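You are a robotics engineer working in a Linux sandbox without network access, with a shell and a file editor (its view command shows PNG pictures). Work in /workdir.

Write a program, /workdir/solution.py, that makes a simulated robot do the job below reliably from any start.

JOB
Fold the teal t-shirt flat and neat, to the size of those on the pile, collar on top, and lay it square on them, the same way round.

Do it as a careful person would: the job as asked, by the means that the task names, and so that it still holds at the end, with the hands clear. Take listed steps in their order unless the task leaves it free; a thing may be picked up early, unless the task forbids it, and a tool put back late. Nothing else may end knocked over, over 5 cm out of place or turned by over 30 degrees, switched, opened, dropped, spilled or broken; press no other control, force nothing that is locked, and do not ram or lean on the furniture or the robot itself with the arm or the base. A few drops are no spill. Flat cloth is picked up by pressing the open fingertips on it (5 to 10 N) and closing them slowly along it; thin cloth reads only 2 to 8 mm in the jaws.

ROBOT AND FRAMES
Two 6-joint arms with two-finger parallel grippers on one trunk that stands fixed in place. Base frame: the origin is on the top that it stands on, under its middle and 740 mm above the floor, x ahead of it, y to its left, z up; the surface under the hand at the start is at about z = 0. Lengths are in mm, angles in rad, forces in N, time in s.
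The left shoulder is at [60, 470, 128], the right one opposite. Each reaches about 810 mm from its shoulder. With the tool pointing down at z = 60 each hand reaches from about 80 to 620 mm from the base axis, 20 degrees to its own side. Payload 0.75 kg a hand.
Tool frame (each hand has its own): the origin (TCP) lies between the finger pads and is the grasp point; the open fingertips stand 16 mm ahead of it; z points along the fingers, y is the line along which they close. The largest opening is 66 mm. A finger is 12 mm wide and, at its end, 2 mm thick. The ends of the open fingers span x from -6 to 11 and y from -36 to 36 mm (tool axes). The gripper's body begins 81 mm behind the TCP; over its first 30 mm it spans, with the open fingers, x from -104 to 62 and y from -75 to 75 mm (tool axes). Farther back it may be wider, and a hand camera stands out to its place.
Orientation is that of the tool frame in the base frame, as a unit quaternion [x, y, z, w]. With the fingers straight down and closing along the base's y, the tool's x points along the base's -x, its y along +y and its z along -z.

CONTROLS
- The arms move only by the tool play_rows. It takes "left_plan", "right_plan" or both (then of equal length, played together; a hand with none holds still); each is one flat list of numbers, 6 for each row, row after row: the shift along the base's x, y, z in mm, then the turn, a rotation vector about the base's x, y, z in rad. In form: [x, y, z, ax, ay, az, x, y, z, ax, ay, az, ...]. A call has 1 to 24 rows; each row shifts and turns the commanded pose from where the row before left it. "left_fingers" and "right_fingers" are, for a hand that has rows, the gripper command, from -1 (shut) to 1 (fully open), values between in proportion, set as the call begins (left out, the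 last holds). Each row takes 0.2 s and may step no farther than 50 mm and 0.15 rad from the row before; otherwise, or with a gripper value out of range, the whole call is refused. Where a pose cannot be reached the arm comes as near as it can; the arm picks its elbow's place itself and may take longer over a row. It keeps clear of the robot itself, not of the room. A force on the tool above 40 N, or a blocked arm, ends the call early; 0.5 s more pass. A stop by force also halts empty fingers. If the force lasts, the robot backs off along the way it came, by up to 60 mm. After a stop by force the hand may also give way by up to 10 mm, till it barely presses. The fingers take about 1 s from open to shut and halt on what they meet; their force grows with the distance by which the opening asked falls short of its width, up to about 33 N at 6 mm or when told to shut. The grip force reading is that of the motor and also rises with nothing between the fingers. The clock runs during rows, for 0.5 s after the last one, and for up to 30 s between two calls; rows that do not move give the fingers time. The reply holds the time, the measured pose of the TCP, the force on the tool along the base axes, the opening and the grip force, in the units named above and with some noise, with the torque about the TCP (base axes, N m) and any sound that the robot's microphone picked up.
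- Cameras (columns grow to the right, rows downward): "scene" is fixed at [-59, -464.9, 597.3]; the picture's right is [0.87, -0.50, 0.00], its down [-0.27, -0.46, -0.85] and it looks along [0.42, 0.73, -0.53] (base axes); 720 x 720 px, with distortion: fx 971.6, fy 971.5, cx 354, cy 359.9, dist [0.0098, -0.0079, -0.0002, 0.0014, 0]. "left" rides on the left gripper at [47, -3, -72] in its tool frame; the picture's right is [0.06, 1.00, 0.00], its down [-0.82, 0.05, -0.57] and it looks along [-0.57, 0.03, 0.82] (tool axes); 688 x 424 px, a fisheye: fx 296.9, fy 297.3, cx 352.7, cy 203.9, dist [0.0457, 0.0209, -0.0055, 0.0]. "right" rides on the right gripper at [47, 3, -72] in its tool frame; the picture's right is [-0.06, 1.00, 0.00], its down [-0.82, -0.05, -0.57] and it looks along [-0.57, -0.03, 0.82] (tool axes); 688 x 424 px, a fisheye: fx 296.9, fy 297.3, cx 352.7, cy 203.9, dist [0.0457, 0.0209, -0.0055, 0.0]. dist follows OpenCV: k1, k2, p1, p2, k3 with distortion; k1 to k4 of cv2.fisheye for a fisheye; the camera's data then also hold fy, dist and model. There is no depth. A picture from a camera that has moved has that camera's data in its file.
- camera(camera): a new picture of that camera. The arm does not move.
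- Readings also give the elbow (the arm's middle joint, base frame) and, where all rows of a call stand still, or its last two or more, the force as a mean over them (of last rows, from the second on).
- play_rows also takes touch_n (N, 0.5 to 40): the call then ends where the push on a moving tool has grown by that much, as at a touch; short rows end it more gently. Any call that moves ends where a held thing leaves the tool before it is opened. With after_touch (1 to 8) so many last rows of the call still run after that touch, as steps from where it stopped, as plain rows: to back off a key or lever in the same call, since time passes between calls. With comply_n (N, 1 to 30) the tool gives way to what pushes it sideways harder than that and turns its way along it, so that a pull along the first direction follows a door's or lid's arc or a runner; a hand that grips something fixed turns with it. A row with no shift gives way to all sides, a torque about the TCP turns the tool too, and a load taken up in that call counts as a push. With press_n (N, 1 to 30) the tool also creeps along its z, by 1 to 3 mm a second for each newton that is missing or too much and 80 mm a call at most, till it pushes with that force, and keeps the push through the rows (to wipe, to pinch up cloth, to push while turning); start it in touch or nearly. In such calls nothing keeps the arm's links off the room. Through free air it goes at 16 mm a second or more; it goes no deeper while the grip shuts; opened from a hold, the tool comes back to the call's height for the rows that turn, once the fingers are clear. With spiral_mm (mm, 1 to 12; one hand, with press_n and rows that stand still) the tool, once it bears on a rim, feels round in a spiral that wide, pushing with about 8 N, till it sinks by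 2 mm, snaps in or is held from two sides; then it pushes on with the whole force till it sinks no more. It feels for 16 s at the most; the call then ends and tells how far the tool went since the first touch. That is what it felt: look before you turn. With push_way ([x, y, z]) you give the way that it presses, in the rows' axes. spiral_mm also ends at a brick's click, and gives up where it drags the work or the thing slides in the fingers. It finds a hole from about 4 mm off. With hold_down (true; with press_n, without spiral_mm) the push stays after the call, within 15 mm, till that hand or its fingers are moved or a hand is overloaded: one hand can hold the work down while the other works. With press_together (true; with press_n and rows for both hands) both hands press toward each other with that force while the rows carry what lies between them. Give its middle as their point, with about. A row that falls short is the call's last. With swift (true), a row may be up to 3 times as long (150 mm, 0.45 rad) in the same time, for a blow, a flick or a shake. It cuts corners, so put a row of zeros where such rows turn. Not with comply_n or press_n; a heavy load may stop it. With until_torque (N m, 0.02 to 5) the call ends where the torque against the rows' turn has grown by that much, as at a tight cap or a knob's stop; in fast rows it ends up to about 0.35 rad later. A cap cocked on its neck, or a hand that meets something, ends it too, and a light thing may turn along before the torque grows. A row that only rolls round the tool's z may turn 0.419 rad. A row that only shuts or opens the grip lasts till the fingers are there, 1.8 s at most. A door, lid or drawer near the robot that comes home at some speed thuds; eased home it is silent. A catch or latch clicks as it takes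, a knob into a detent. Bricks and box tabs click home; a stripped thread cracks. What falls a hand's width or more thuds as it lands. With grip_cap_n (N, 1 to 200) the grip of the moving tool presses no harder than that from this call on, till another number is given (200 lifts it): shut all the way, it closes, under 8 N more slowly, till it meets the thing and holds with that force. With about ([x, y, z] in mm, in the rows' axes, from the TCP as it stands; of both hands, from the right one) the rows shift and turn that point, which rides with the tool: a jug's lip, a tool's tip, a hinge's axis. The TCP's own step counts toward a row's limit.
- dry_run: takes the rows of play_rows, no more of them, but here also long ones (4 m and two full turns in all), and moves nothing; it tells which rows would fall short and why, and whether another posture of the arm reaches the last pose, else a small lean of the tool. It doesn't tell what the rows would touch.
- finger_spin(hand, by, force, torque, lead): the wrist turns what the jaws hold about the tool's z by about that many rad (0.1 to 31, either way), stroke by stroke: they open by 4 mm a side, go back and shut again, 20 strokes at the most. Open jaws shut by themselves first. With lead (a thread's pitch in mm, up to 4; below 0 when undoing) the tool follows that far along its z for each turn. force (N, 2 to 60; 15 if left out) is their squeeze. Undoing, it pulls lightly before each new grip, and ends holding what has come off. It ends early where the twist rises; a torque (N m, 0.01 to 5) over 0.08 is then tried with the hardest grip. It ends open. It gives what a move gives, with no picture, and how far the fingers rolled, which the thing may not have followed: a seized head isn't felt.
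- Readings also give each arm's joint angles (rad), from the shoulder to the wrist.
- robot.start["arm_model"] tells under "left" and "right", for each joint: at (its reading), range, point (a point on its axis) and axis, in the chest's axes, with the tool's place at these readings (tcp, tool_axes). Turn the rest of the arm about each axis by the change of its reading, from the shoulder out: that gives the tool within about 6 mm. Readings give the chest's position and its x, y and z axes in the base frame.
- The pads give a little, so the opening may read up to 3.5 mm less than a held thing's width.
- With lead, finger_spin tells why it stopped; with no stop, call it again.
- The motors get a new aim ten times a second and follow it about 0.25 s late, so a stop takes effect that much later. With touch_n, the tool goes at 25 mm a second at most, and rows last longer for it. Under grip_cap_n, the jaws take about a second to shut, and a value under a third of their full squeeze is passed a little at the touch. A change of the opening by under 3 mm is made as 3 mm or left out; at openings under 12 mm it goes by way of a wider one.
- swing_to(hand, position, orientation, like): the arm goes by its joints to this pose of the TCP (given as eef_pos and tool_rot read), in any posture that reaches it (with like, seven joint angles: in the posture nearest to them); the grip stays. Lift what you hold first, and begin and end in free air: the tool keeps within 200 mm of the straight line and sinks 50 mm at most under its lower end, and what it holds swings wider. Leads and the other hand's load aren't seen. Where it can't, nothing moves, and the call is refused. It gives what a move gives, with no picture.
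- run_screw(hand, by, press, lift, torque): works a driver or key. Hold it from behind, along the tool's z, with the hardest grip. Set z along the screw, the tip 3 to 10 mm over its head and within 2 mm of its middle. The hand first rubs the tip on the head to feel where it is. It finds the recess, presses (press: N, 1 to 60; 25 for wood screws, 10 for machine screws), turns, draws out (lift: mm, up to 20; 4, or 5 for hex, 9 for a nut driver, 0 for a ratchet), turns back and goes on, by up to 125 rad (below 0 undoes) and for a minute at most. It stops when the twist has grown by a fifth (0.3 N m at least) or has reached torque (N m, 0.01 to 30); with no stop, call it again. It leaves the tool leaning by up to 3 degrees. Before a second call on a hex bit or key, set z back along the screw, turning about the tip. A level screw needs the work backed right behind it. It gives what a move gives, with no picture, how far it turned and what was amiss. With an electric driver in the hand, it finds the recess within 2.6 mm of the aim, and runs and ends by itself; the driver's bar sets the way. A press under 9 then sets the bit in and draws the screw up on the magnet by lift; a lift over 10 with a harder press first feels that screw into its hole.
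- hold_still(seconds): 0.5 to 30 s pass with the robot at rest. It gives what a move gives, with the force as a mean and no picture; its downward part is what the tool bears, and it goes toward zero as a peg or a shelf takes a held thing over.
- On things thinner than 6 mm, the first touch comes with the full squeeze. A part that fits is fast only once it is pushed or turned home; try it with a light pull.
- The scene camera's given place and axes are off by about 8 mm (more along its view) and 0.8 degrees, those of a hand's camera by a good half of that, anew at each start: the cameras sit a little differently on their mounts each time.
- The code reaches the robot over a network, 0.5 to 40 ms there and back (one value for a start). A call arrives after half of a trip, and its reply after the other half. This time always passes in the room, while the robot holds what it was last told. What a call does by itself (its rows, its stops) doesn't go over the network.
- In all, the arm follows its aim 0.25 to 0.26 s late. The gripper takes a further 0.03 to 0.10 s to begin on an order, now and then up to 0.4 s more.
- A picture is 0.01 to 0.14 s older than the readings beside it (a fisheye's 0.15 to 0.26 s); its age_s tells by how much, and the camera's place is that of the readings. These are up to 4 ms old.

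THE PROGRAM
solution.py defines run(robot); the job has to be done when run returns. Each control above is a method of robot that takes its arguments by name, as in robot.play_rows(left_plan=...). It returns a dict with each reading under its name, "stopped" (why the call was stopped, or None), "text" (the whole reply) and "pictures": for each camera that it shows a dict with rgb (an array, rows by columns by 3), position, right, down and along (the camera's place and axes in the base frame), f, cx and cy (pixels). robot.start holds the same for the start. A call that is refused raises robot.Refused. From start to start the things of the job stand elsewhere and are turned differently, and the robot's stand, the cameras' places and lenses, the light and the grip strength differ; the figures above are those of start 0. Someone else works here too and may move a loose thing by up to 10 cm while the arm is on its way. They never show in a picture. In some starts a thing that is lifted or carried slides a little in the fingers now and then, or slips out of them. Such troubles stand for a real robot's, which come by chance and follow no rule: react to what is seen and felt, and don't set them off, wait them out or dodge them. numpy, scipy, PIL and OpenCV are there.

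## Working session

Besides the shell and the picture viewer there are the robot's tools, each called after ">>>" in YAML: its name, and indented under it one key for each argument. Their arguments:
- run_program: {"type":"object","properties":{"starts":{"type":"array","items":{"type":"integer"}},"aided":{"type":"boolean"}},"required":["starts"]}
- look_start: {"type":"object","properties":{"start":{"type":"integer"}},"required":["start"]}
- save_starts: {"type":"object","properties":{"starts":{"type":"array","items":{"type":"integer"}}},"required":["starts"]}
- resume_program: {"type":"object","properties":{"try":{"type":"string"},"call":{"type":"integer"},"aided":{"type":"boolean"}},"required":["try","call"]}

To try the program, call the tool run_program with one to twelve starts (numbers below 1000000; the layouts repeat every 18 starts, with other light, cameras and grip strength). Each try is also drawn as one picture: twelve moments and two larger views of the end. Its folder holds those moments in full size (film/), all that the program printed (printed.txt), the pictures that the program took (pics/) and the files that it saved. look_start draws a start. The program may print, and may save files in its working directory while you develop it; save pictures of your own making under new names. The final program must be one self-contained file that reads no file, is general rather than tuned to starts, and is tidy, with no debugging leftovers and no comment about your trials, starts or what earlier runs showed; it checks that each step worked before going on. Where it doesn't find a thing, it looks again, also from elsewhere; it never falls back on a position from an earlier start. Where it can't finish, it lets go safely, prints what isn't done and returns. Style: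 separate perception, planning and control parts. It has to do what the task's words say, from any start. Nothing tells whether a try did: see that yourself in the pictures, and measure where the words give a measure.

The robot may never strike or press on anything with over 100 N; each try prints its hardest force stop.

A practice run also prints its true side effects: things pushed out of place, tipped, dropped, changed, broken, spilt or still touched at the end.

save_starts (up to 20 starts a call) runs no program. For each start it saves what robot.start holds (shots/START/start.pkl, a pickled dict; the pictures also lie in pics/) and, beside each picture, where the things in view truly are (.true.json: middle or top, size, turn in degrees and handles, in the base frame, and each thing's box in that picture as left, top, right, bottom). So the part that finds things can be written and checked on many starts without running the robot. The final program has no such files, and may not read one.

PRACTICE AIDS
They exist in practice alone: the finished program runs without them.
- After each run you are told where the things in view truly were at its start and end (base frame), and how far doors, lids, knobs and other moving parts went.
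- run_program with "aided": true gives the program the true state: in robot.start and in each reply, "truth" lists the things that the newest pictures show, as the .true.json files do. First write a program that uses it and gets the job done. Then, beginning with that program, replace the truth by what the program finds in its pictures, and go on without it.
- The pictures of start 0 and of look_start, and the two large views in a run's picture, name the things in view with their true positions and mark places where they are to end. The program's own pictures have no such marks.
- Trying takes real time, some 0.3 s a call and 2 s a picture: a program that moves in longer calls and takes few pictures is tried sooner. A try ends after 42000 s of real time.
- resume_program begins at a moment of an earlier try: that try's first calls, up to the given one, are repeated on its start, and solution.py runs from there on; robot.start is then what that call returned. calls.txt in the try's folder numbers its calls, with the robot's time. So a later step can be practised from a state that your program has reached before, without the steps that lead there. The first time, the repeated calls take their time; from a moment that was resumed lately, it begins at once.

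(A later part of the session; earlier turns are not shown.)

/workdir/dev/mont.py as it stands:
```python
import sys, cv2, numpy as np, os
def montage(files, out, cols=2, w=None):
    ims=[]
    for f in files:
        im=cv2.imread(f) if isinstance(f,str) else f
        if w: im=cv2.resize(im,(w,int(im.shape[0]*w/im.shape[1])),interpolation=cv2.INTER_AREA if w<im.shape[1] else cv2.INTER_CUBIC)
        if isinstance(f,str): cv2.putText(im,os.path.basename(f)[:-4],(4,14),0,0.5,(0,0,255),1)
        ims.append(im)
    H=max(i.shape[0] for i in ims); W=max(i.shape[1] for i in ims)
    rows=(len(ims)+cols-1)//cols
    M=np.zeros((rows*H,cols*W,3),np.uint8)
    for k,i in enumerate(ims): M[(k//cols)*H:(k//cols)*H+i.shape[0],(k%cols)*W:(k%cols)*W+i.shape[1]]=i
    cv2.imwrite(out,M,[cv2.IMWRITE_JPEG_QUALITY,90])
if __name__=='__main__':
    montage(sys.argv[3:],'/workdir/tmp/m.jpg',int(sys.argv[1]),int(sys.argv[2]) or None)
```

>>> run_program:
  starts: [175844,756458,552124,442793,927356,776699,833713,102799,341950,214428,816981,626362]

```text
start 175844: the program ran to its end; ended at 375 s after 199 calls; force stops 0; side effects: none; picture: runs/033_start175844/film.png
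truly, at the start (base frame, mm): teal t-shirt middle [220.0, 99.0, 19.0], its own corners (two of the hem, then the upper outer ends) [[187.0, 108.0, -5.0], [182.0, 83.0, -5.0], [250.0, 14.0, -5.0], [113.0, 152.0, -5.0]], the middle of its top edge [223.0, 147.0, -5.0], 25% lying open; folded teal t-shirt middle [119.0, -205.0, 43.0]; folded teal t-shirt middle [125.0, -204.0, 23.0]; folded teal t-shirt middle [117.0, -201.0, 3.0]; lint roller middle [466.0, 535.0, 19.0], turned -76.0 degrees
truly, at the end (base frame, mm): teal t-shirt middle [106.0, -208.0, 55.0], its own corners (two of the hem, then the upper outer ends) [[189.0, -149.0, 59.0], [204.0, -202.0, 53.0], [139.0, -153.0, 61.0], [158.0, -214.0, 48.0]], the middle of its top edge [204.0, -156.0, 53.0], 25% lying open; folded teal t-shirt middle [116.0, -207.0, 36.0]; folded teal t-shirt middle [124.0, -205.0, 19.0]; folded teal t-shirt middle [116.0, -201.0, 2.0]; lint roller middle [466.0, 535.0, 19.0], turned -76.0 degrees; sticky notes middle [567.0, -470.0, -1.0], turned -93.0 degrees
Done.

start 756458: the program ran to its end; ended at 373 s after 199 calls; force stops 0; side effects: none; picture: runs/033_start756458/film.png
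truly, at the start (base frame, mm): teal t-shirt middle [205.0, 139.0, 19.0], its own corners (two of the hem, then the upper outer ends) [[174.0, 154.0, -4.0], [165.0, 131.0, -4.0], [219.0, 49.0, -5.0], [110.0, 211.0, -5.0]], the middle of its top edge [217.0, 185.0, -4.0], 25% lying open; sticky notes middle [572.0, -338.0, -1.0], turned -88.0 degrees; lint roller middle [379.0, 654.0, 20.0], turned -71.0 degrees; folded teal t-shirt middle [134.0, -185.0, 43.0]; folded teal t-shirt middle [140.0, -185.0, 23.0]; folded teal t-shirt middle [133.0, -180.0, 4.0]
truly, at the end (base frame, mm): teal t-shirt middle [123.0, -186.0, 56.0], its own corners (two of the hem, then the upper outer ends) [[226.0, -139.0, 55.0], [223.0, -222.0, 55.0], [154.0, -134.0, 59.0], [173.0, -211.0, 52.0]], the middle of its top edge [238.0, -172.0, 55.0], 26% lying open; folded teal t-shirt middle [131.0, -186.0, 37.0]; folded teal t-shirt middle [139.0, -186.0, 20.0]; folded teal t-shirt middle [133.0, -180.0, 3.0]; sticky notes middle [572.0, -338.0, -1.0], turned -88.0 degrees; lint roller middle [379.0, 654.0, 20.0], turned -71.0 degrees
Done.

start 552124: the program ran to its end; ended at 371 s after 199 calls; force stops 0; side effects: none; picture: runs/033_start552124/film.png
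truly, at the start (base frame, mm): teal t-shirt middle [285.0, 159.0, 17.0], its own corners (two of the hem, then the upper outer ends) [[251.0, 159.0, -6.0], [254.0, 133.0, -6.0], [340.0, 87.0, -6.0], [168.0, 179.0, -7.0]], the middle of its top edge [274.0, 206.0, -6.0], 25% lying open; folded teal t-shirt middle [142.0, -214.0, 41.0]; lint roller middle [452.0, 598.0, 18.0], turned -76.0 degrees; folded teal t-shirt middle [148.0, -212.0, 22.0]; folded teal t-shirt middle [140.0, -210.0, 2.0]
truly, at the end (base frame, mm): teal t-shirt middle [124.0, -216.0, 54.0], its own corners (two of the hem, then the upper outer ends) [[199.0, -147.0, 54.0], [241.0, -243.0, 54.0], [136.0, -150.0, 54.0], [182.0, -245.0, 56.0]], the middle of its top edge [223.0, -162.0, 53.0], 28% lying open; folded teal t-shirt middle [139.0, -215.0, 35.0]; folded teal t-shirt middle [147.0, -213.0, 18.0]; folded teal t-shirt middle [140.0, -210.0, 1.0]; lint roller middle [452.0, 598.0, 18.0], turned -76.0 degrees; sticky notes middle [565.0, -406.0, -3.0], turned -93.0 degrees
Done.

start 442793: the program ran to its end; ended at 375 s after 200 calls; force stops 0; side effects: none; picture: runs/033_start442793/film.png
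truly, at the start (base frame, mm): teal t-shirt middle [327.0, 42.0, 22.0], its own corners (two of the hem, then the upper outer ends) [[301.0, 64.0, -1.0], [286.0, 43.0, -1.0], [322.0, -48.0, -2.0], [250.0, 133.0, -2.0]], the middle of its top edge [349.0, 85.0, -1.0], 25% lying open; folded teal t-shirt middle [103.0, -193.0, 46.0]; folded teal t-shirt middle [109.0, -195.0, 26.0]; folded teal t-shirt middle [104.0, -188.0, 7.0]; lint roller middle [592.0, 510.0, 23.0], turned -89.0 degrees
truly, at the end (base frame, mm): teal t-shirt middle [92.0, -193.0, 57.0], its own corners (two of the hem, then the upper outer ends) [[191.0, -185.0, 57.0], [167.0, -245.0, 60.0], [142.0, -159.0, 62.0], [133.0, -242.0, 60.0]], the middle of its top edge [201.0, -194.0, 55.0], 25% lying open; folded teal t-shirt middle [97.0, -191.0, 39.0]; folded teal t-shirt middle [107.0, -194.0, 23.0]; folded teal t-shirt middle [103.0, -188.0, 6.0]; sticky notes middle [463.0, -492.0, 2.0], turned -106.0 degrees; lint roller middle [592.0, 510.0, 23.0], turned -89.0 degrees
Done.

start 927356: the program ran to its end; ended at 381 s after 199 calls; force stops 0; side effects: none; picture: runs/033_start927356/film.png
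truly, at the start (base frame, mm): teal t-shirt middle [317.0, 104.0, 15.0], its own corners (two of the hem, then the upper outer ends) [[284.0, 115.0, -8.0], [278.0, 90.0, -8.0], [343.0, 17.0, -8.0], [213.0, 162.0, -9.0]], the middle of its top edge [322.0, 151.0, -8.0], 25% lying open; folded teal t-shirt middle [186.0, -223.0, 39.0]; folded teal t-shirt middle [192.0, -222.0, 20.0]; folded teal t-shirt middle [185.0, -218.0, 0.0]
truly, at the end (base frame, mm): teal t-shirt middle [175.0, -224.0, 52.0], its own corners (two of the hem, then the upper outer ends) [[278.0, -183.0, 52.0], [263.0, -224.0, 51.0], [225.0, -180.0, 59.0], [227.0, -297.0, 47.0]], the middle of its top edge [285.0, -207.0, 51.0], 25% lying open; folded teal t-shirt middle [182.0, -223.0, 33.0]; folded teal t-shirt middle [190.0, -223.0, 16.0]; folded teal t-shirt middle [184.0, -218.0, -1.0]; sticky notes middle [520.0, -452.0, -5.0], turned -100.0 degrees; lint roller middle [533.0, 557.0, 16.0], turned -83.0 degrees
Done.

start 776699: the program ran to its end; ended at 373 s after 200 calls; force stops 0; side effects: none; picture: runs/033_start776699/film.png
truly, at the start (base frame, mm): teal t-shirt middle [322.0, 146.0, 19.0], its own corners (two of the hem, then the upper outer ends) [[301.0, 173.0, -4.0], [282.0, 156.0, -4.0], [295.0, 59.0, -4.0], [267.0, 252.0, -4.0]], the middle of its top edge [352.0, 182.0, -4.0], 25% lying open; sticky notes middle [475.0, -445.0, 0.0], turned -102.0 degrees; folded teal t-shirt middle [192.0, -158.0, 44.0]; folded teal t-shirt middle [198.0, -157.0, 24.0]; folded teal t-shirt middle [190.0, -154.0, 4.0]; lint roller middle [526.0, 564.0, 20.0], turned -85.0 degrees
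truly, at the end (base frame, mm): teal t-shirt middle [188.0, -162.0, 54.0], its own corners (two of the hem, then the upper outer ends) [[273.0, -124.0, 62.0], [286.0, -194.0, 52.0], [201.0, -105.0, 60.0], [236.0, -166.0, 45.0]], the middle of its top edge [292.0, -111.0, 54.0], 25% lying open; folded teal t-shirt middle [190.0, -159.0, 36.0]; folded teal t-shirt middle [197.0, -158.0, 20.0]; folded teal t-shirt middle [190.0, -154.0, 3.0]; sticky notes middle [475.0, -445.0, 0.0], turned -102.0 degrees
Done.

start 833713: the program ran to its end; ended at 477 s after 245 calls; force stops 0; side effects: none; picture: runs/033_start833713/film.png
truly, at the start (base frame, mm): teal t-shirt middle [219.0, 73.0, 22.0], its own corners (two of the hem, then the upper outer ends) [[196.0, 98.0, -2.0], [179.0, 79.0, -2.0], [201.0, -16.0, -2.0], [156.0, 173.0, -2.0]], the middle of its top edge [247.0, 112.0, -2.0], 25% lying open; folded teal t-shirt middle [202.0, -238.0, 46.0]; folded teal t-shirt middle [208.0, -238.0, 26.0]; folded teal t-shirt middle [201.0, -233.0, 6.0]; lint roller middle [472.0, 559.0, 22.0], turned -78.0 degrees
truly, at the end (base frame, mm): teal t-shirt middle [194.0, -241.0, 59.0], its own corners (two of the hem, then the upper outer ends) [[294.0, -173.0, 67.0], [262.0, -265.0, 57.0], [221.0, -189.0, 66.0], [223.0, -253.0, 53.0]], the middle of its top edge [304.0, -220.0, 57.0], 24% lying open; folded teal t-shirt middle [197.0, -240.0, 39.0]; folded teal t-shirt middle [206.0, -239.0, 23.0]; folded teal t-shirt middle [200.0, -234.0, 5.0]; lint roller middle [472.0, 559.0, 22.0], turned -78.0 degrees; sticky notes middle [534.0, -449.0, 2.0], turned -95.0 degrees
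Done.

start 102799: the program ran to its end; ended at 374 s after 199 calls; force stops 0; side effects: none; picture: runs/033_start102799/film.png
truly, at the start (base frame, mm): teal t-shirt middle [338.0, 93.0, 20.0], its own corners (two of the hem, then the upper outer ends) [[315.0, 118.0, -3.0], [298.0, 100.0, -3.0], [320.0, 5.0, -4.0], [275.0, 194.0, -4.0]], the middle of its top edge [366.0, 132.0, -3.0], 25% lying open; folded teal t-shirt middle [158.0, -179.0, 44.0]; folded teal t-shirt middle [164.0, -180.0, 24.0]; folded teal t-shirt middle [157.0, -175.0, 5.0]
truly, at the end (base frame, mm): teal t-shirt middle [141.0, -175.0, 57.0], its own corners (two of the hem, then the upper outer ends) [[239.0, -145.0, 63.0], [251.0, -244.0, 58.0], [175.0, -128.0, 60.0], [191.0, -213.0, 57.0]], the middle of its top edge [246.0, -153.0, 67.0], 27% lying open; folded teal t-shirt middle [155.0, -180.0, 38.0]; folded teal t-shirt middle [162.0, -180.0, 22.0]; folded teal t-shirt middle [157.0, -175.0, 4.0]; sticky notes middle [489.0, -498.0, 0.0], turned -103.0 degrees; lint roller middle [554.0, 510.0, 21.0], turned -86.0 degrees
Done.

start 341950: the program ran to its end; ended at 378 s after 199 calls; force stops 0; side effects: none; picture: runs/033_start341950/film.png
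truly, at the start (base frame, mm): teal t-shirt middle [330.0, 46.0, 23.0], its own corners (two of the hem, then the upper outer ends) [[301.0, 64.0, -1.0], [290.0, 41.0, -1.0], [338.0, -44.0, -1.0], [241.0, 125.0, -1.0]], the middle of its top edge [346.0, 91.0, -1.0], 25% lying open; folded teal t-shirt middle [182.0, -222.0, 47.0]; folded teal t-shirt middle [188.0, -221.0, 27.0]; folded teal t-shirt middle [181.0, -217.0, 7.0]
truly, at the end (base frame, mm): teal t-shirt middle [171.0, -220.0, 57.0], its own corners (two of the hem, then the upper outer ends) [[265.0, -145.0, 59.0], [263.0, -217.0, 61.0], [191.0, -168.0, 56.0], [238.0, -267.0, 56.0]], the middle of its top edge [277.0, -191.0, 57.0], 26% lying open; folded teal t-shirt middle [180.0, -222.0, 39.0]; folded teal t-shirt middle [188.0, -221.0, 23.0]; folded teal t-shirt middle [181.0, -218.0, 6.0]; sticky notes middle [448.0, -517.0, 3.0], turned -108.0 degrees; lint roller middle [597.0, 482.0, 23.0], turned -91.0 degrees
Done.

start 214428: the program ran to its end; ended at 368 s after 200 calls; force stops 0; side effects: none; picture: runs/033_start214428/film.png
truly, at the start (base frame, mm): teal t-shirt middle [327.0, 69.0, 19.0], its own corners (two of the hem, then the upper outer ends) [[304.0, 94.0, -4.0], [287.0, 75.0, -4.0], [311.0, -20.0, -5.0], [261.0, 168.0, -5.0]], the middle of its top edge [354.0, 109.0, -4.0], 25% lying open; folded teal t-shirt middle [131.0, -211.0, 43.0]; folded teal t-shirt middle [136.0, -214.0, 23.0]; folded teal t-shirt middle [132.0, -207.0, 4.0]; lint roller middle [582.0, 495.0, 20.0], turned -91.0 degrees
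truly, at the end (base frame, mm): teal t-shirt middle [118.0, -207.0, 55.0], its own corners (two of the hem, then the upper outer ends) [[233.0, -224.0, 58.0], [197.0, -268.0, 56.0], [160.0, -160.0, 58.0], [159.0, -233.0, 49.0]], the middle of its top edge [221.0, -242.0, 59.0], 24% lying open; folded teal t-shirt middle [128.0, -211.0, 37.0]; folded teal t-shirt middle [135.0, -214.0, 21.0]; folded teal t-shirt middle [132.0, -207.0, 3.0]; sticky notes middle [417.0, -502.0, -1.0], turned -108.0 degrees; lint roller middle [582.0, 495.0, 20.0], turned -91.0 degrees
Done.

start 816981: the program ran to its end; ended at 371 s after 199 calls; force stops 0; side effects: none; picture: runs/033_start816981/film.png
truly, at the start (base frame, mm): teal t-shirt middle [342.0, 35.0, 22.0], its own corners (two of the hem, then the upper outer ends) [[313.0, 53.0, -1.0], [302.0, 30.0, -1.0], [350.0, -55.0, -2.0], [253.0, 114.0, -2.0]], the middle of its top edge [358.0, 80.0, -1.0], 25% lying open; folded teal t-shirt middle [95.0, -226.0, 46.0]; folded teal t-shirt middle [100.0, -229.0, 26.0]; folded teal t-shirt middle [97.0, -221.0, 7.0]
truly, at the end (base frame, mm): teal t-shirt middle [84.0, -219.0, 59.0], its own corners (two of the hem, then the upper outer ends) [[194.0, -240.0, 60.0], [132.0, -301.0, 55.0], [144.0, -188.0, 61.0], [109.0, -271.0, 57.0]], the middle of its top edge [194.0, -249.0, 62.0], 25% lying open; folded teal t-shirt middle [92.0, -225.0, 40.0]; folded teal t-shirt middle [100.0, -229.0, 24.0]; folded teal t-shirt middle [97.0, -221.0, 6.0]; lint roller middle [570.0, 469.0, 23.0], turned -87.0 degrees; sticky notes middle [475.0, -536.0, 2.0], turned -104.0 degrees
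Done.

start 626362: the program ran to its end; ended at 362 s after 196 calls; force stops 0; side effects: none; picture: runs/033_start626362/film.png
truly, at the start (base frame, mm): teal t-shirt middle [266.0, 68.0, 23.0], its own corners (two of the hem, then the upper outer ends) [[236.0, 85.0, -1.0], [225.0, 62.0, -1.0], [275.0, -22.0, -1.0], [175.0, 145.0, -1.0]], the middle of its top edge [280.0, 113.0, -1.0], 25% lying open; folded teal t-shirt middle [154.0, -261.0, 47.0]; folded teal t-shirt middle [160.0, -263.0, 27.0]; folded teal t-shirt middle [154.0, -257.0, 7.0]; lint roller middle [551.0, 468.0, 24.0], turned -86.0 degrees
truly, at the end (base frame, mm): teal t-shirt middle [132.0, -256.0, 62.0], its own corners (two of the hem, then the upper outer ends) [[219.0, -273.0, 63.0], [229.0, -303.0, 66.0], [181.0, -220.0, 74.0], [168.0, -297.0, 67.0]], the middle of its top edge [241.0, -287.0, 61.0], 27% lying open; folded teal t-shirt middle [145.0, -261.0, 41.0]; folded teal t-shirt middle [155.0, -263.0, 24.0]; folded teal t-shirt middle [152.0, -257.0, 7.0]; lint roller middle [551.0, 468.0, 24.0], turned -86.0 degrees; sticky notes middle [487.0, -540.0, 3.0], turned -103.0 degrees
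Done.
```

```bash
cd /workdir/dev; cp ../solution.py clean_033.py; cp -r src src_033; (time python3 ev.py 033) 2>&1 | tail -20; cat t55.py; cat t27.py
```

```text
[('102799', 43), ('175844', 43), ('214428', 43), ('341950', 43), ('442793', 43), ('552124', 43), ('626362', 43), ('756458', 43), ('776699', 43), ('816981', 43), ('833713', 53), ('927356', 43)]

real	0m46.769s
user	1m26.674s
sys	0m3.118s
# outline of the finished stack (surface-projected) against the pile's own outline
exec(open('/workdir/dev/t27.py').read().split("if __name__")[0])
def ext(d,p,z,least):
    H,m=surface(d,p,z); mask=blob(ndimage.binary_opening(m.cloth&(H>p.top+least),iterations=4))
    mask=ndimage.binary_fill_holes(mask)
    a,b=p.frame.local(m.chart.place(np.argwhere(mask))).T
    L=[b[abs(a-s)<8].max(initial=0) for s in (60,0,-60)]; R=[-b[abs(a-s)<8].min(initial=0) for s in (60,0,-60)]
    return np.array([a.max(),a.min(),b.max(),-b.min(),*L,*R])
def sil(d,p,z):
    m=draw_map(d['data'][0],d['mounts'],Chart.around(p.frame,300,300,1.),z); a,b=p.frame.local(Shirt.on(m).points).T
    return np.array([a.max(),a.min(),b.max(),-b.min()])
rows=[]
for s,f in finals(sys.argv[1],sys.argv[2:]):
    d=rec(f); p=d['room'].pile; k=rec(sorted(glob.glob(os.path.dirname(f)+'/*K_pile.pkl'))[-1])
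    r=np.r_[sil(k,p,p.top-8),sil(d,p,p.top+15),ext(d,p,p.top+25,6)]; rows.append(r); print(f'{s:>7}',*[f'{x:5.0f}' for x in r])
print('   mean',*[f'{x:5.0f}' for x in np.mean(rows,0)]); print('       ',*[f'{x:>5}' for x in 'pF pB pL pR F B L R tF tB tL tR L60 L0 L-60 R60 R0 R-60'.split()])
exec(open('/workdir/dev/core.py').read())
def sweep(views,chart,heights):
    cost=[]
    G=[cv2.cvtColor(v.rgb,cv2.COLOR_RGB2GRAY).astype(np.float32) for v in views]
    G=[cv2.GaussianBlur(g,(0,0),.8)-cv2.GaussianBlur(g,(0,0),4) for g in G]; G=[g/np.sqrt(cv2.GaussianBlur(g*g,(0,0),5)+1) for g in G]
    for z in heights:
        P=chart.points(z); S=[v.sample(g,P) for v,g in zip(views,G)]; W=[v.sample(v.clear*255,P)>250 for v in views]
        num=sum(S[i]*S[j]*(W[i]&W[j]) for i,j in itertools.combinations(range(len(S)),2)); den=sum((W[i]&W[j])*1. for i,j in itertools.combinations(range(len(S)),2))
        cost.append(cv2.GaussianBlur(num.astype(np.float32),(0,0),7/chart.cell)/(cv2.GaussianBlur(den,(0,0),7/chart.cell)+.05))
    return heights[np.argmax(cost,0)].astype(np.float32)
def surface(d,p,z):
    ch=Chart.around(p.frame,290,290,1.0); H=sweep(d['data'][0],ch,np.arange(z-35,z+35,1.5)); H=ndimage.median_filter(H,11)
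    P=np.dstack([ch.points(),H]); ch2=replace(ch); ch2.points=lambda h:P
    return H,draw_map(d['data'][0],d['mounts'],ch2,0)
def finals(run,S=()):
    """first Z look after each stacking"""
    for s in S or sorted([f.split('start')[1] for f in glob.glob(f'/workdir/runs/{run}_start*')],key=int):
        fs=sorted(glob.glob(f'/workdir/runs/{run}_start{s}/[0-9]*.pkl'))
        for a,b in zip(fs,fs[1:]):
            if b.endswith(os.environ.get('ST','Z')+'_pile.pkl') and not a.endswith(b[-10:]): yield s,b
if __name__=='__main__':
  ims=[]
  for s,f in finals(sys.argv[1],sys.argv[2:]):
    d=rec(f); p=d['room'].pile; H,m=surface(d,p,p.top+25); c=145; core=H[c-85:c+80,c-70:c+70]-p.top
    top=draw_map(d['data'][0],d['mounts'],Chart.around(p.frame,290,290,1.0),p.top+22); im=show(top,[],False,f'{s} L{int(s)%18}'); cv2.rectangle(im,(int(c-p.width/2),int(c-p.length/2)),(int(c+p.width/2),int(c+p.length/2)),(0,0,255),1); ims.append(im)
    im=cv2.applyColorMap(np.clip((H-p.top)*5,0,255).astype(np.uint8),cv2.COLORMAP_JET); im[~m.cloth]=255; ims.append(im)
    ch=find_chest(top,p); t=own(d); txt=f"{s} L{int(s)%18} h{np.percentile(core,[5,50,95]).round().astype(int)} sd {core.std():.1f}"
    if ch: txt+=f" print {p.frame.local(ch.origin).round().astype(int)} {ch.angle-p.frame.angle:.0f} err {stacking_error(top,ch,p):.0f}"
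    if t:
        q=max([t for t in d['truth'] if 'folded' in t['name']],key=lambda t:t['top_z']); L=lambda x:p.frame.local(x).round().astype(int).tolist()
        txt+=f" thick {t['top_z']-q['top_z']:.0f} neck {L(t['neck'])} hem {L(t['own_corners'][:2])} sl {L(t['own_corners'][2:])}"
    print(txt)
  montage(ims,'/workdir/tmp/m.jpg',6,265)
```

```bash
cd /workdir/dev; python3 t27.py 033; python3 t55.py 033
```

```text
102799 L1 h[14 20 30] sd 5.2 print [-7 14] 4 err 21
175844 L2 h[16 20 25] sd 3.3 print [-4  6] 1 err 10
214428 L12 h[11 18 27] sd 5.5 print [-8  2] 0 err 8
341950 L4 h[12 18 24] sd 3.6 print [-4  7] -1 err 9
442793 L11 h[11 18 28] sd 4.6 print [0 3] 3 err 9
552124 L10 h[11 20 24] sd 3.8 print [-6  9] 3 err 15
626362 L16 h[18 26 33] sd 5.3 print [-12 -10] -3 err 17
756458 L8 h[12 18 26] sd 4.6 print [-1  2] -2 err 7
776699 L17 h[12 18 26] sd 4.7 print [7 4] 1 err 12
816981 L15 h[11 19 28] sd 5.8 print [-1  8] 0 err 8
833713 L7 h[16 25 38] sd 7.1 print [  1 -15] 3 err 21
927356 L14 h[16 23 30] sd 4.3 print [-2  3] -5 err 12
 102799   111  -111    93    92   108  -118   104    95   105  -103   104    96   101   102   101    96    91    77
 175844   112  -112    94    93   108  -119    89    83   106  -115    88    85    86    85    80    85    82    82
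 214428   113  -112    94    93   110  -117    83    93   109  -115    86    94    85    81    81    94    88    76
 341950   113  -110    93    94   110  -115    94    88   110  -100    94    84    93    89    82    82    82    80
 442793   114  -109    93    93   110  -114    84    92   110  -114    84    88    83    83    79    88    85    84
 552124   112  -111    93    93   109  -124    99   105   111  -110   103   104   103    94    96   104    93    83
 626362   114  -110    92    95   107  -126    94   107   107  -118    94   105    81    87    90   103    95    96
 756458   112  -111    94    92   114  -117    86    94   115   -99    88    97    82    85    82    97    83    81
 776699   114  -110    95    91   119  -108    83    98   120  -109    86    98    84    81    82    98    89    80
 816981   114  -109    93    92   114  -115    87    86   111  -115    88    85    85    87    85    78    84    76
 833713   112  -112    94    93   118  -112    83    86   119  -107    82    89    79    82    82    88    87    76
 927356   113  -110    94    93   114  -118    85    99   115  -121    87    98    87    82    76    95    89    81
   mean   113  -111    94    93   112  -117    89    94   112  -110    90    94    87    86    85    92    87    81
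           pF    pB    pL    pR     F     B     L     R    tF    tB    tL    tR   L60    L0  L-60   R60    R0  R-60
```

View /workdir/tmp/m.jpg

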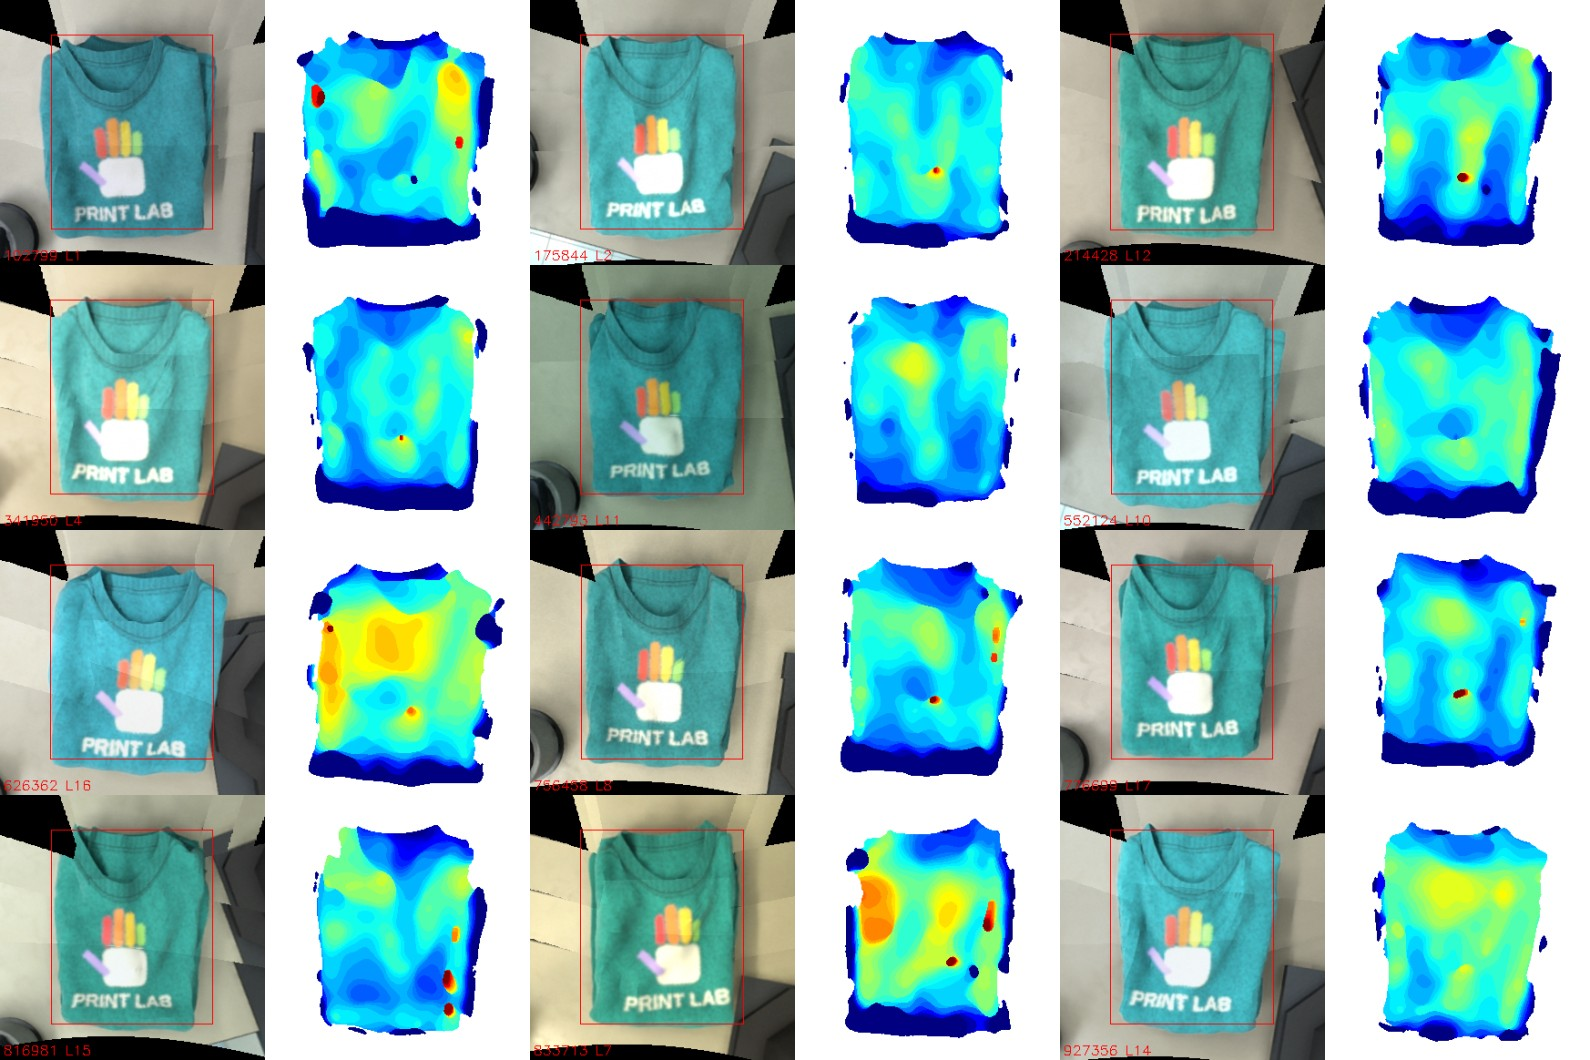

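```bash
cd /workdir/dev; cat t25.py; python3 t25.py 033; ls /workdir/runs/033_start552124 /workdir/runs/033_start552124/film; cat /workdir/runs/033_start*/printed.txt
```

```text
exec(open('/workdir/dev/core.py').read())
run=sys.argv[1]; ims=[]
for s in sys.argv[2:] or sorted([f.split('start')[1] for f in glob.glob(f'/workdir/runs/{run}_start*')],key=int):
    im=cv2.imread(sorted(glob.glob(f'/workdir/runs/{run}_start{s}/film/*.png'))[-1]); m=blob(ndimage.binary_opening(tealness(im[...,::-1])>.22,iterations=3)); r,c=np.argwhere(m).mean(0).astype(int)
    im=cv2.copyMakeBorder(im,200,200,200,200,0)[r+80:r+320,c+70:c+330]; im=cv2.resize(im,None,fx=1.8,fy=1.8,interpolation=cv2.INTER_CUBIC); cv2.putText(im,s,(4,20),0,.7,(0,0,255),2); ims.append(im)
montage(ims,'/workdir/tmp/m.jpg',4 if len(ims)>6 else 3,400)
/workdir/runs/033_start552124:
029_K_pile.pkl
032_K_survey.pkl
043_Z_pile.pkl
calls.txt
film
film.png
log.txt
pics
printed.txt
solution.py

/workdir/runs/033_start552124/film:
00_0s.png
01_24s.png
02_49s.png
03_71s.png
04_96s.png
05_116s.png
06_144s.png
07_180s.png
08_215s.png
09_273s.png
10_321s.png
11_371s.png
Done.
Done.
Done.
Done.
Done.
Done.
Done.
Done.
Done.
Done.
Done.
Done.Traceback (most recent call last):
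  File "/workdir/dev/t25.py", line 4, in <module>
    im=cv2.imread(sorted(glob.glob(f'/workdir/runs/{run}_start{s}/film/*.png'))[-1]); m=blob(ndimage.binary_opening(tealness(im[...,::-1])>.22,iterations=3)); r,c=np.argwhere(m).mean(0).astype(int)
                                                                                        ~~~~^^^^^^^^^^^^^^^^^^^^^^^^^^^^^^^^^^^^^^^^^^^^^^^^^^^^^^^^^^^^^^^^^
  File "/workdir/dev/src/20_maps.py", line 102, in blob
    raise Trouble('no cloth in view')
Trouble: no cloth in view
```

View /workdir/tmp/m.jpg

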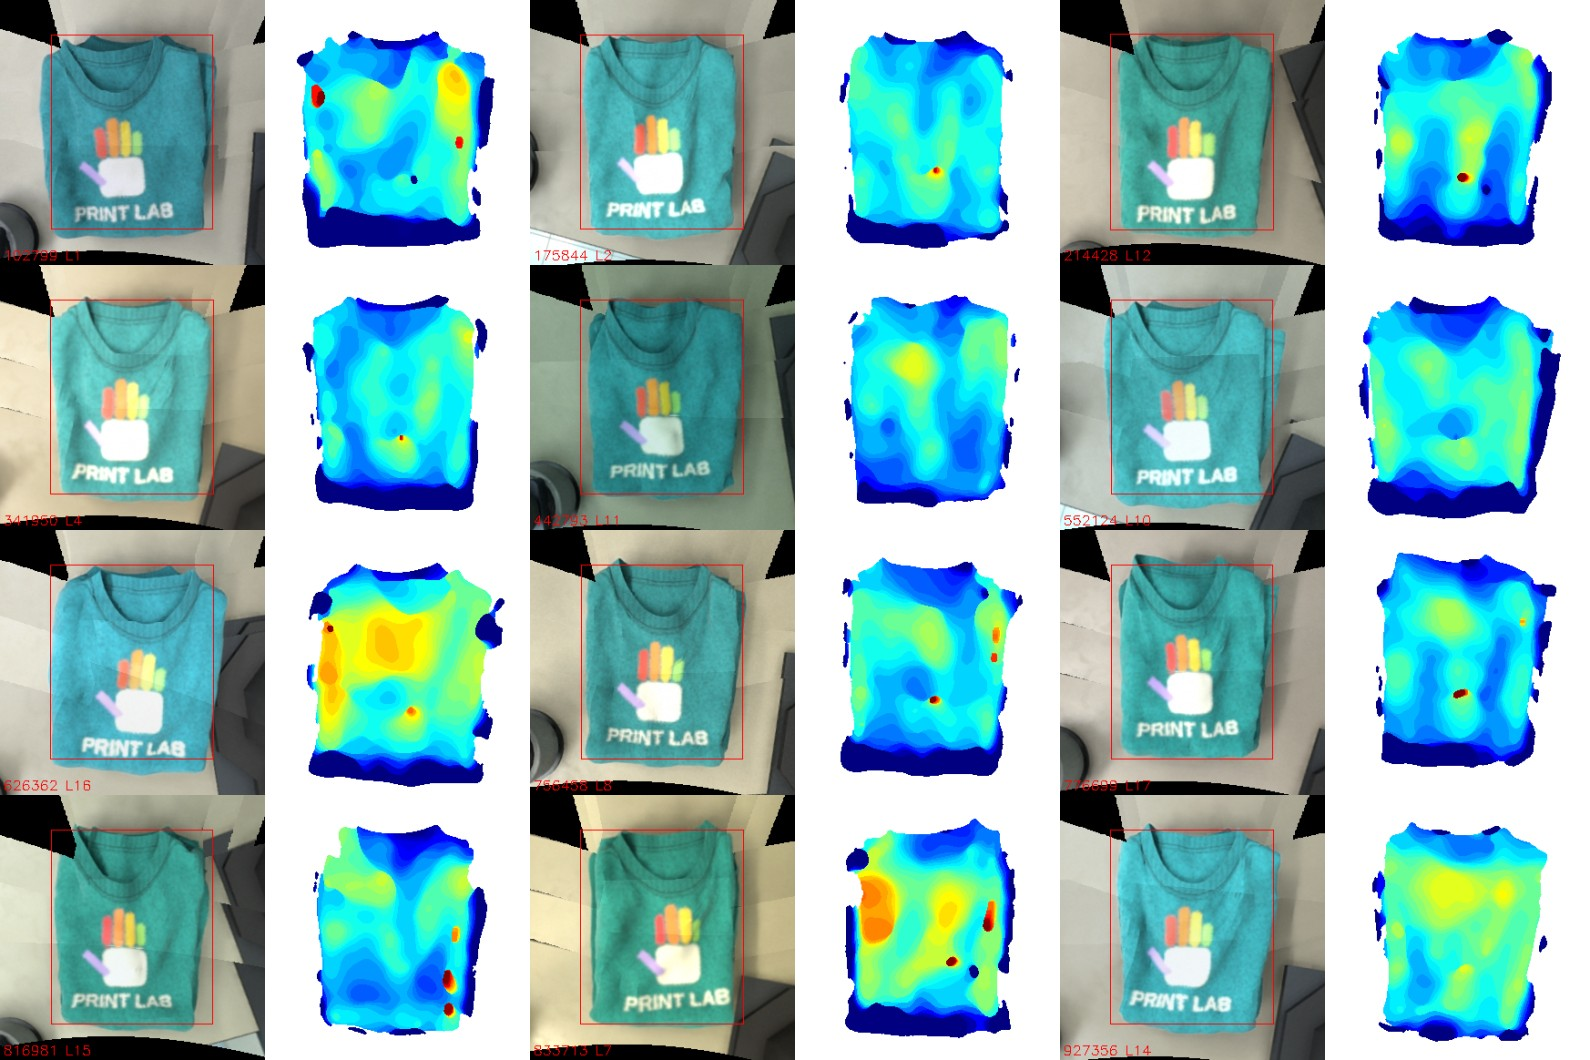

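```bash
cd /workdir/dev; cat > t60.py <<'E'
exec(open('/workdir/dev/core.py').read())
run=sys.argv[1]; ims=[]
for s in sys.argv[2:] or sorted([f.split('start')[1] for f in glob.glob(f'/workdir/runs/{run}_start*')],key=int):
    im=cv2.imread(sorted(glob.glob(f'/workdir/runs/{run}_start{s}/film/*.png'))[-1]); cv2.putText(im,s,(4,30),0,1,(0,0,255),2); ims.append(im)
montage(ims,'/workdir/tmp/m2.jpg',4,400)
E
python3 t60.py 033
```

```text
(no output)
```

View /workdir/tmp/m2.jpg

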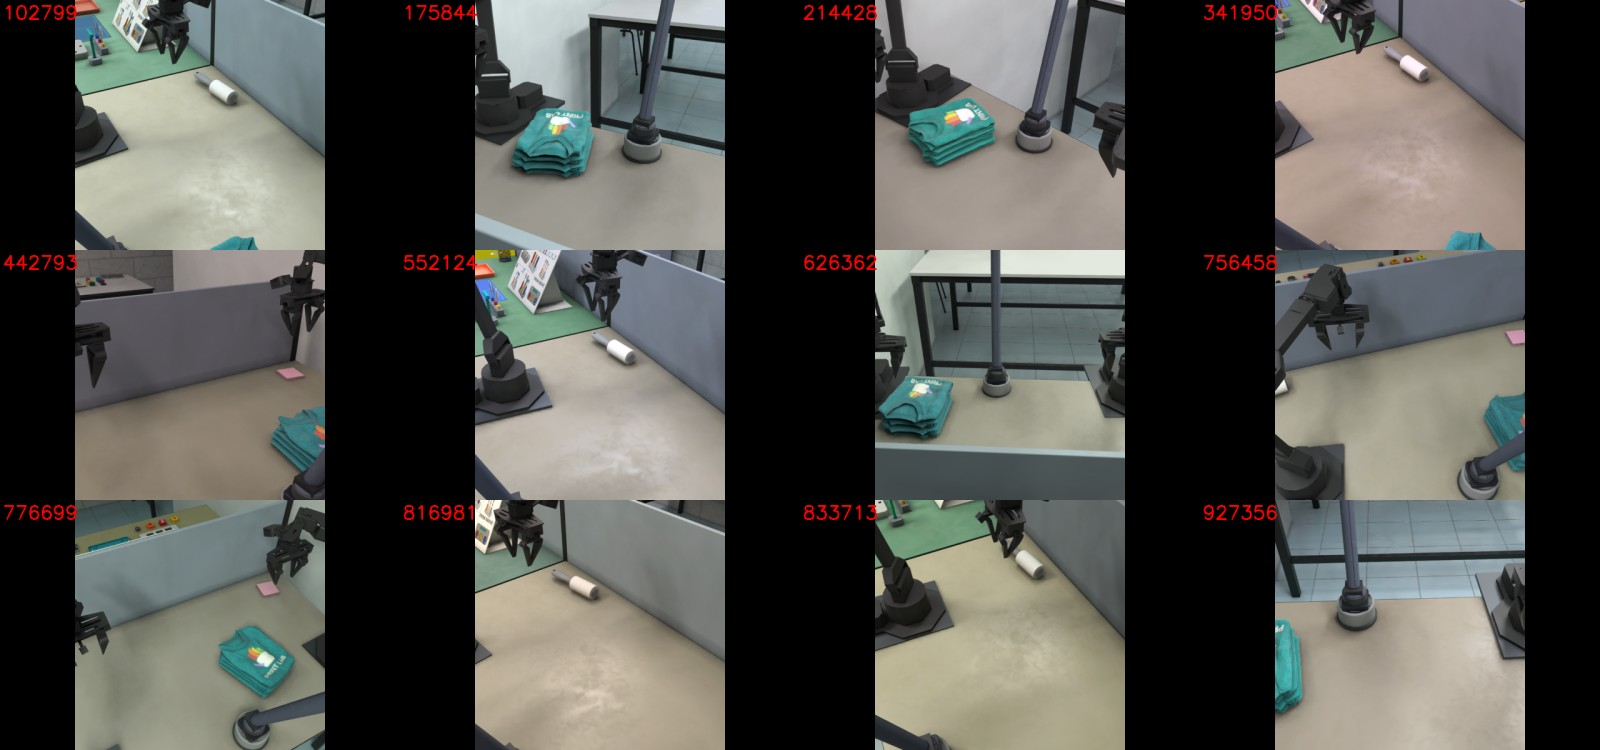

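View /workdir/runs/033_start552124/film.png

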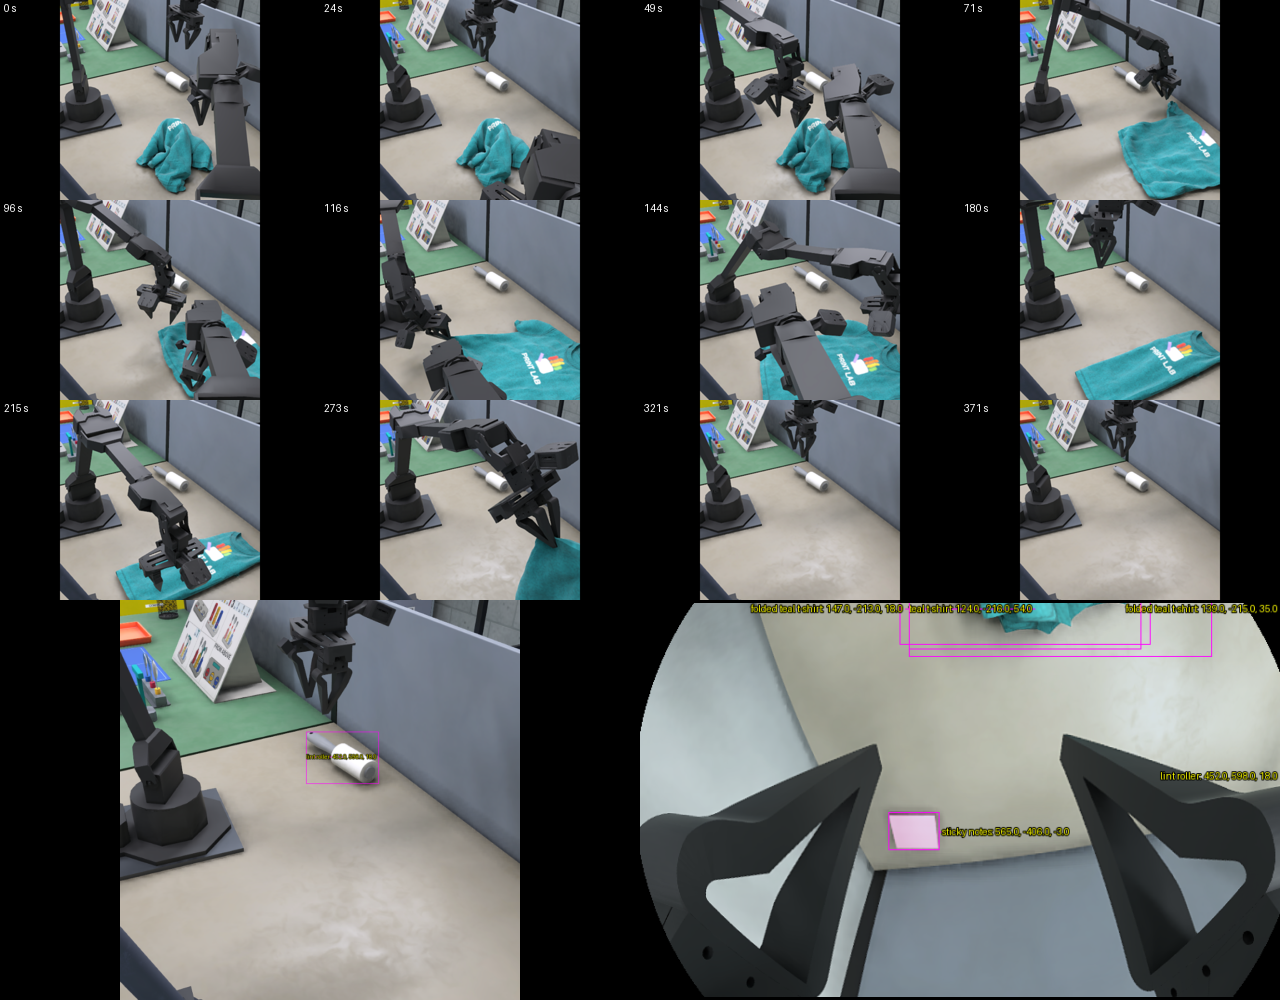

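```bash
cd /workdir/dev; sed -i 's/4 if len(ims)>6 else 3,400/4 if len(ims)>6 else 3,520/' t25.py; python3 t25.py 033 175844 214428 626362 776699 442793 927356
```

```text
(no output)
```

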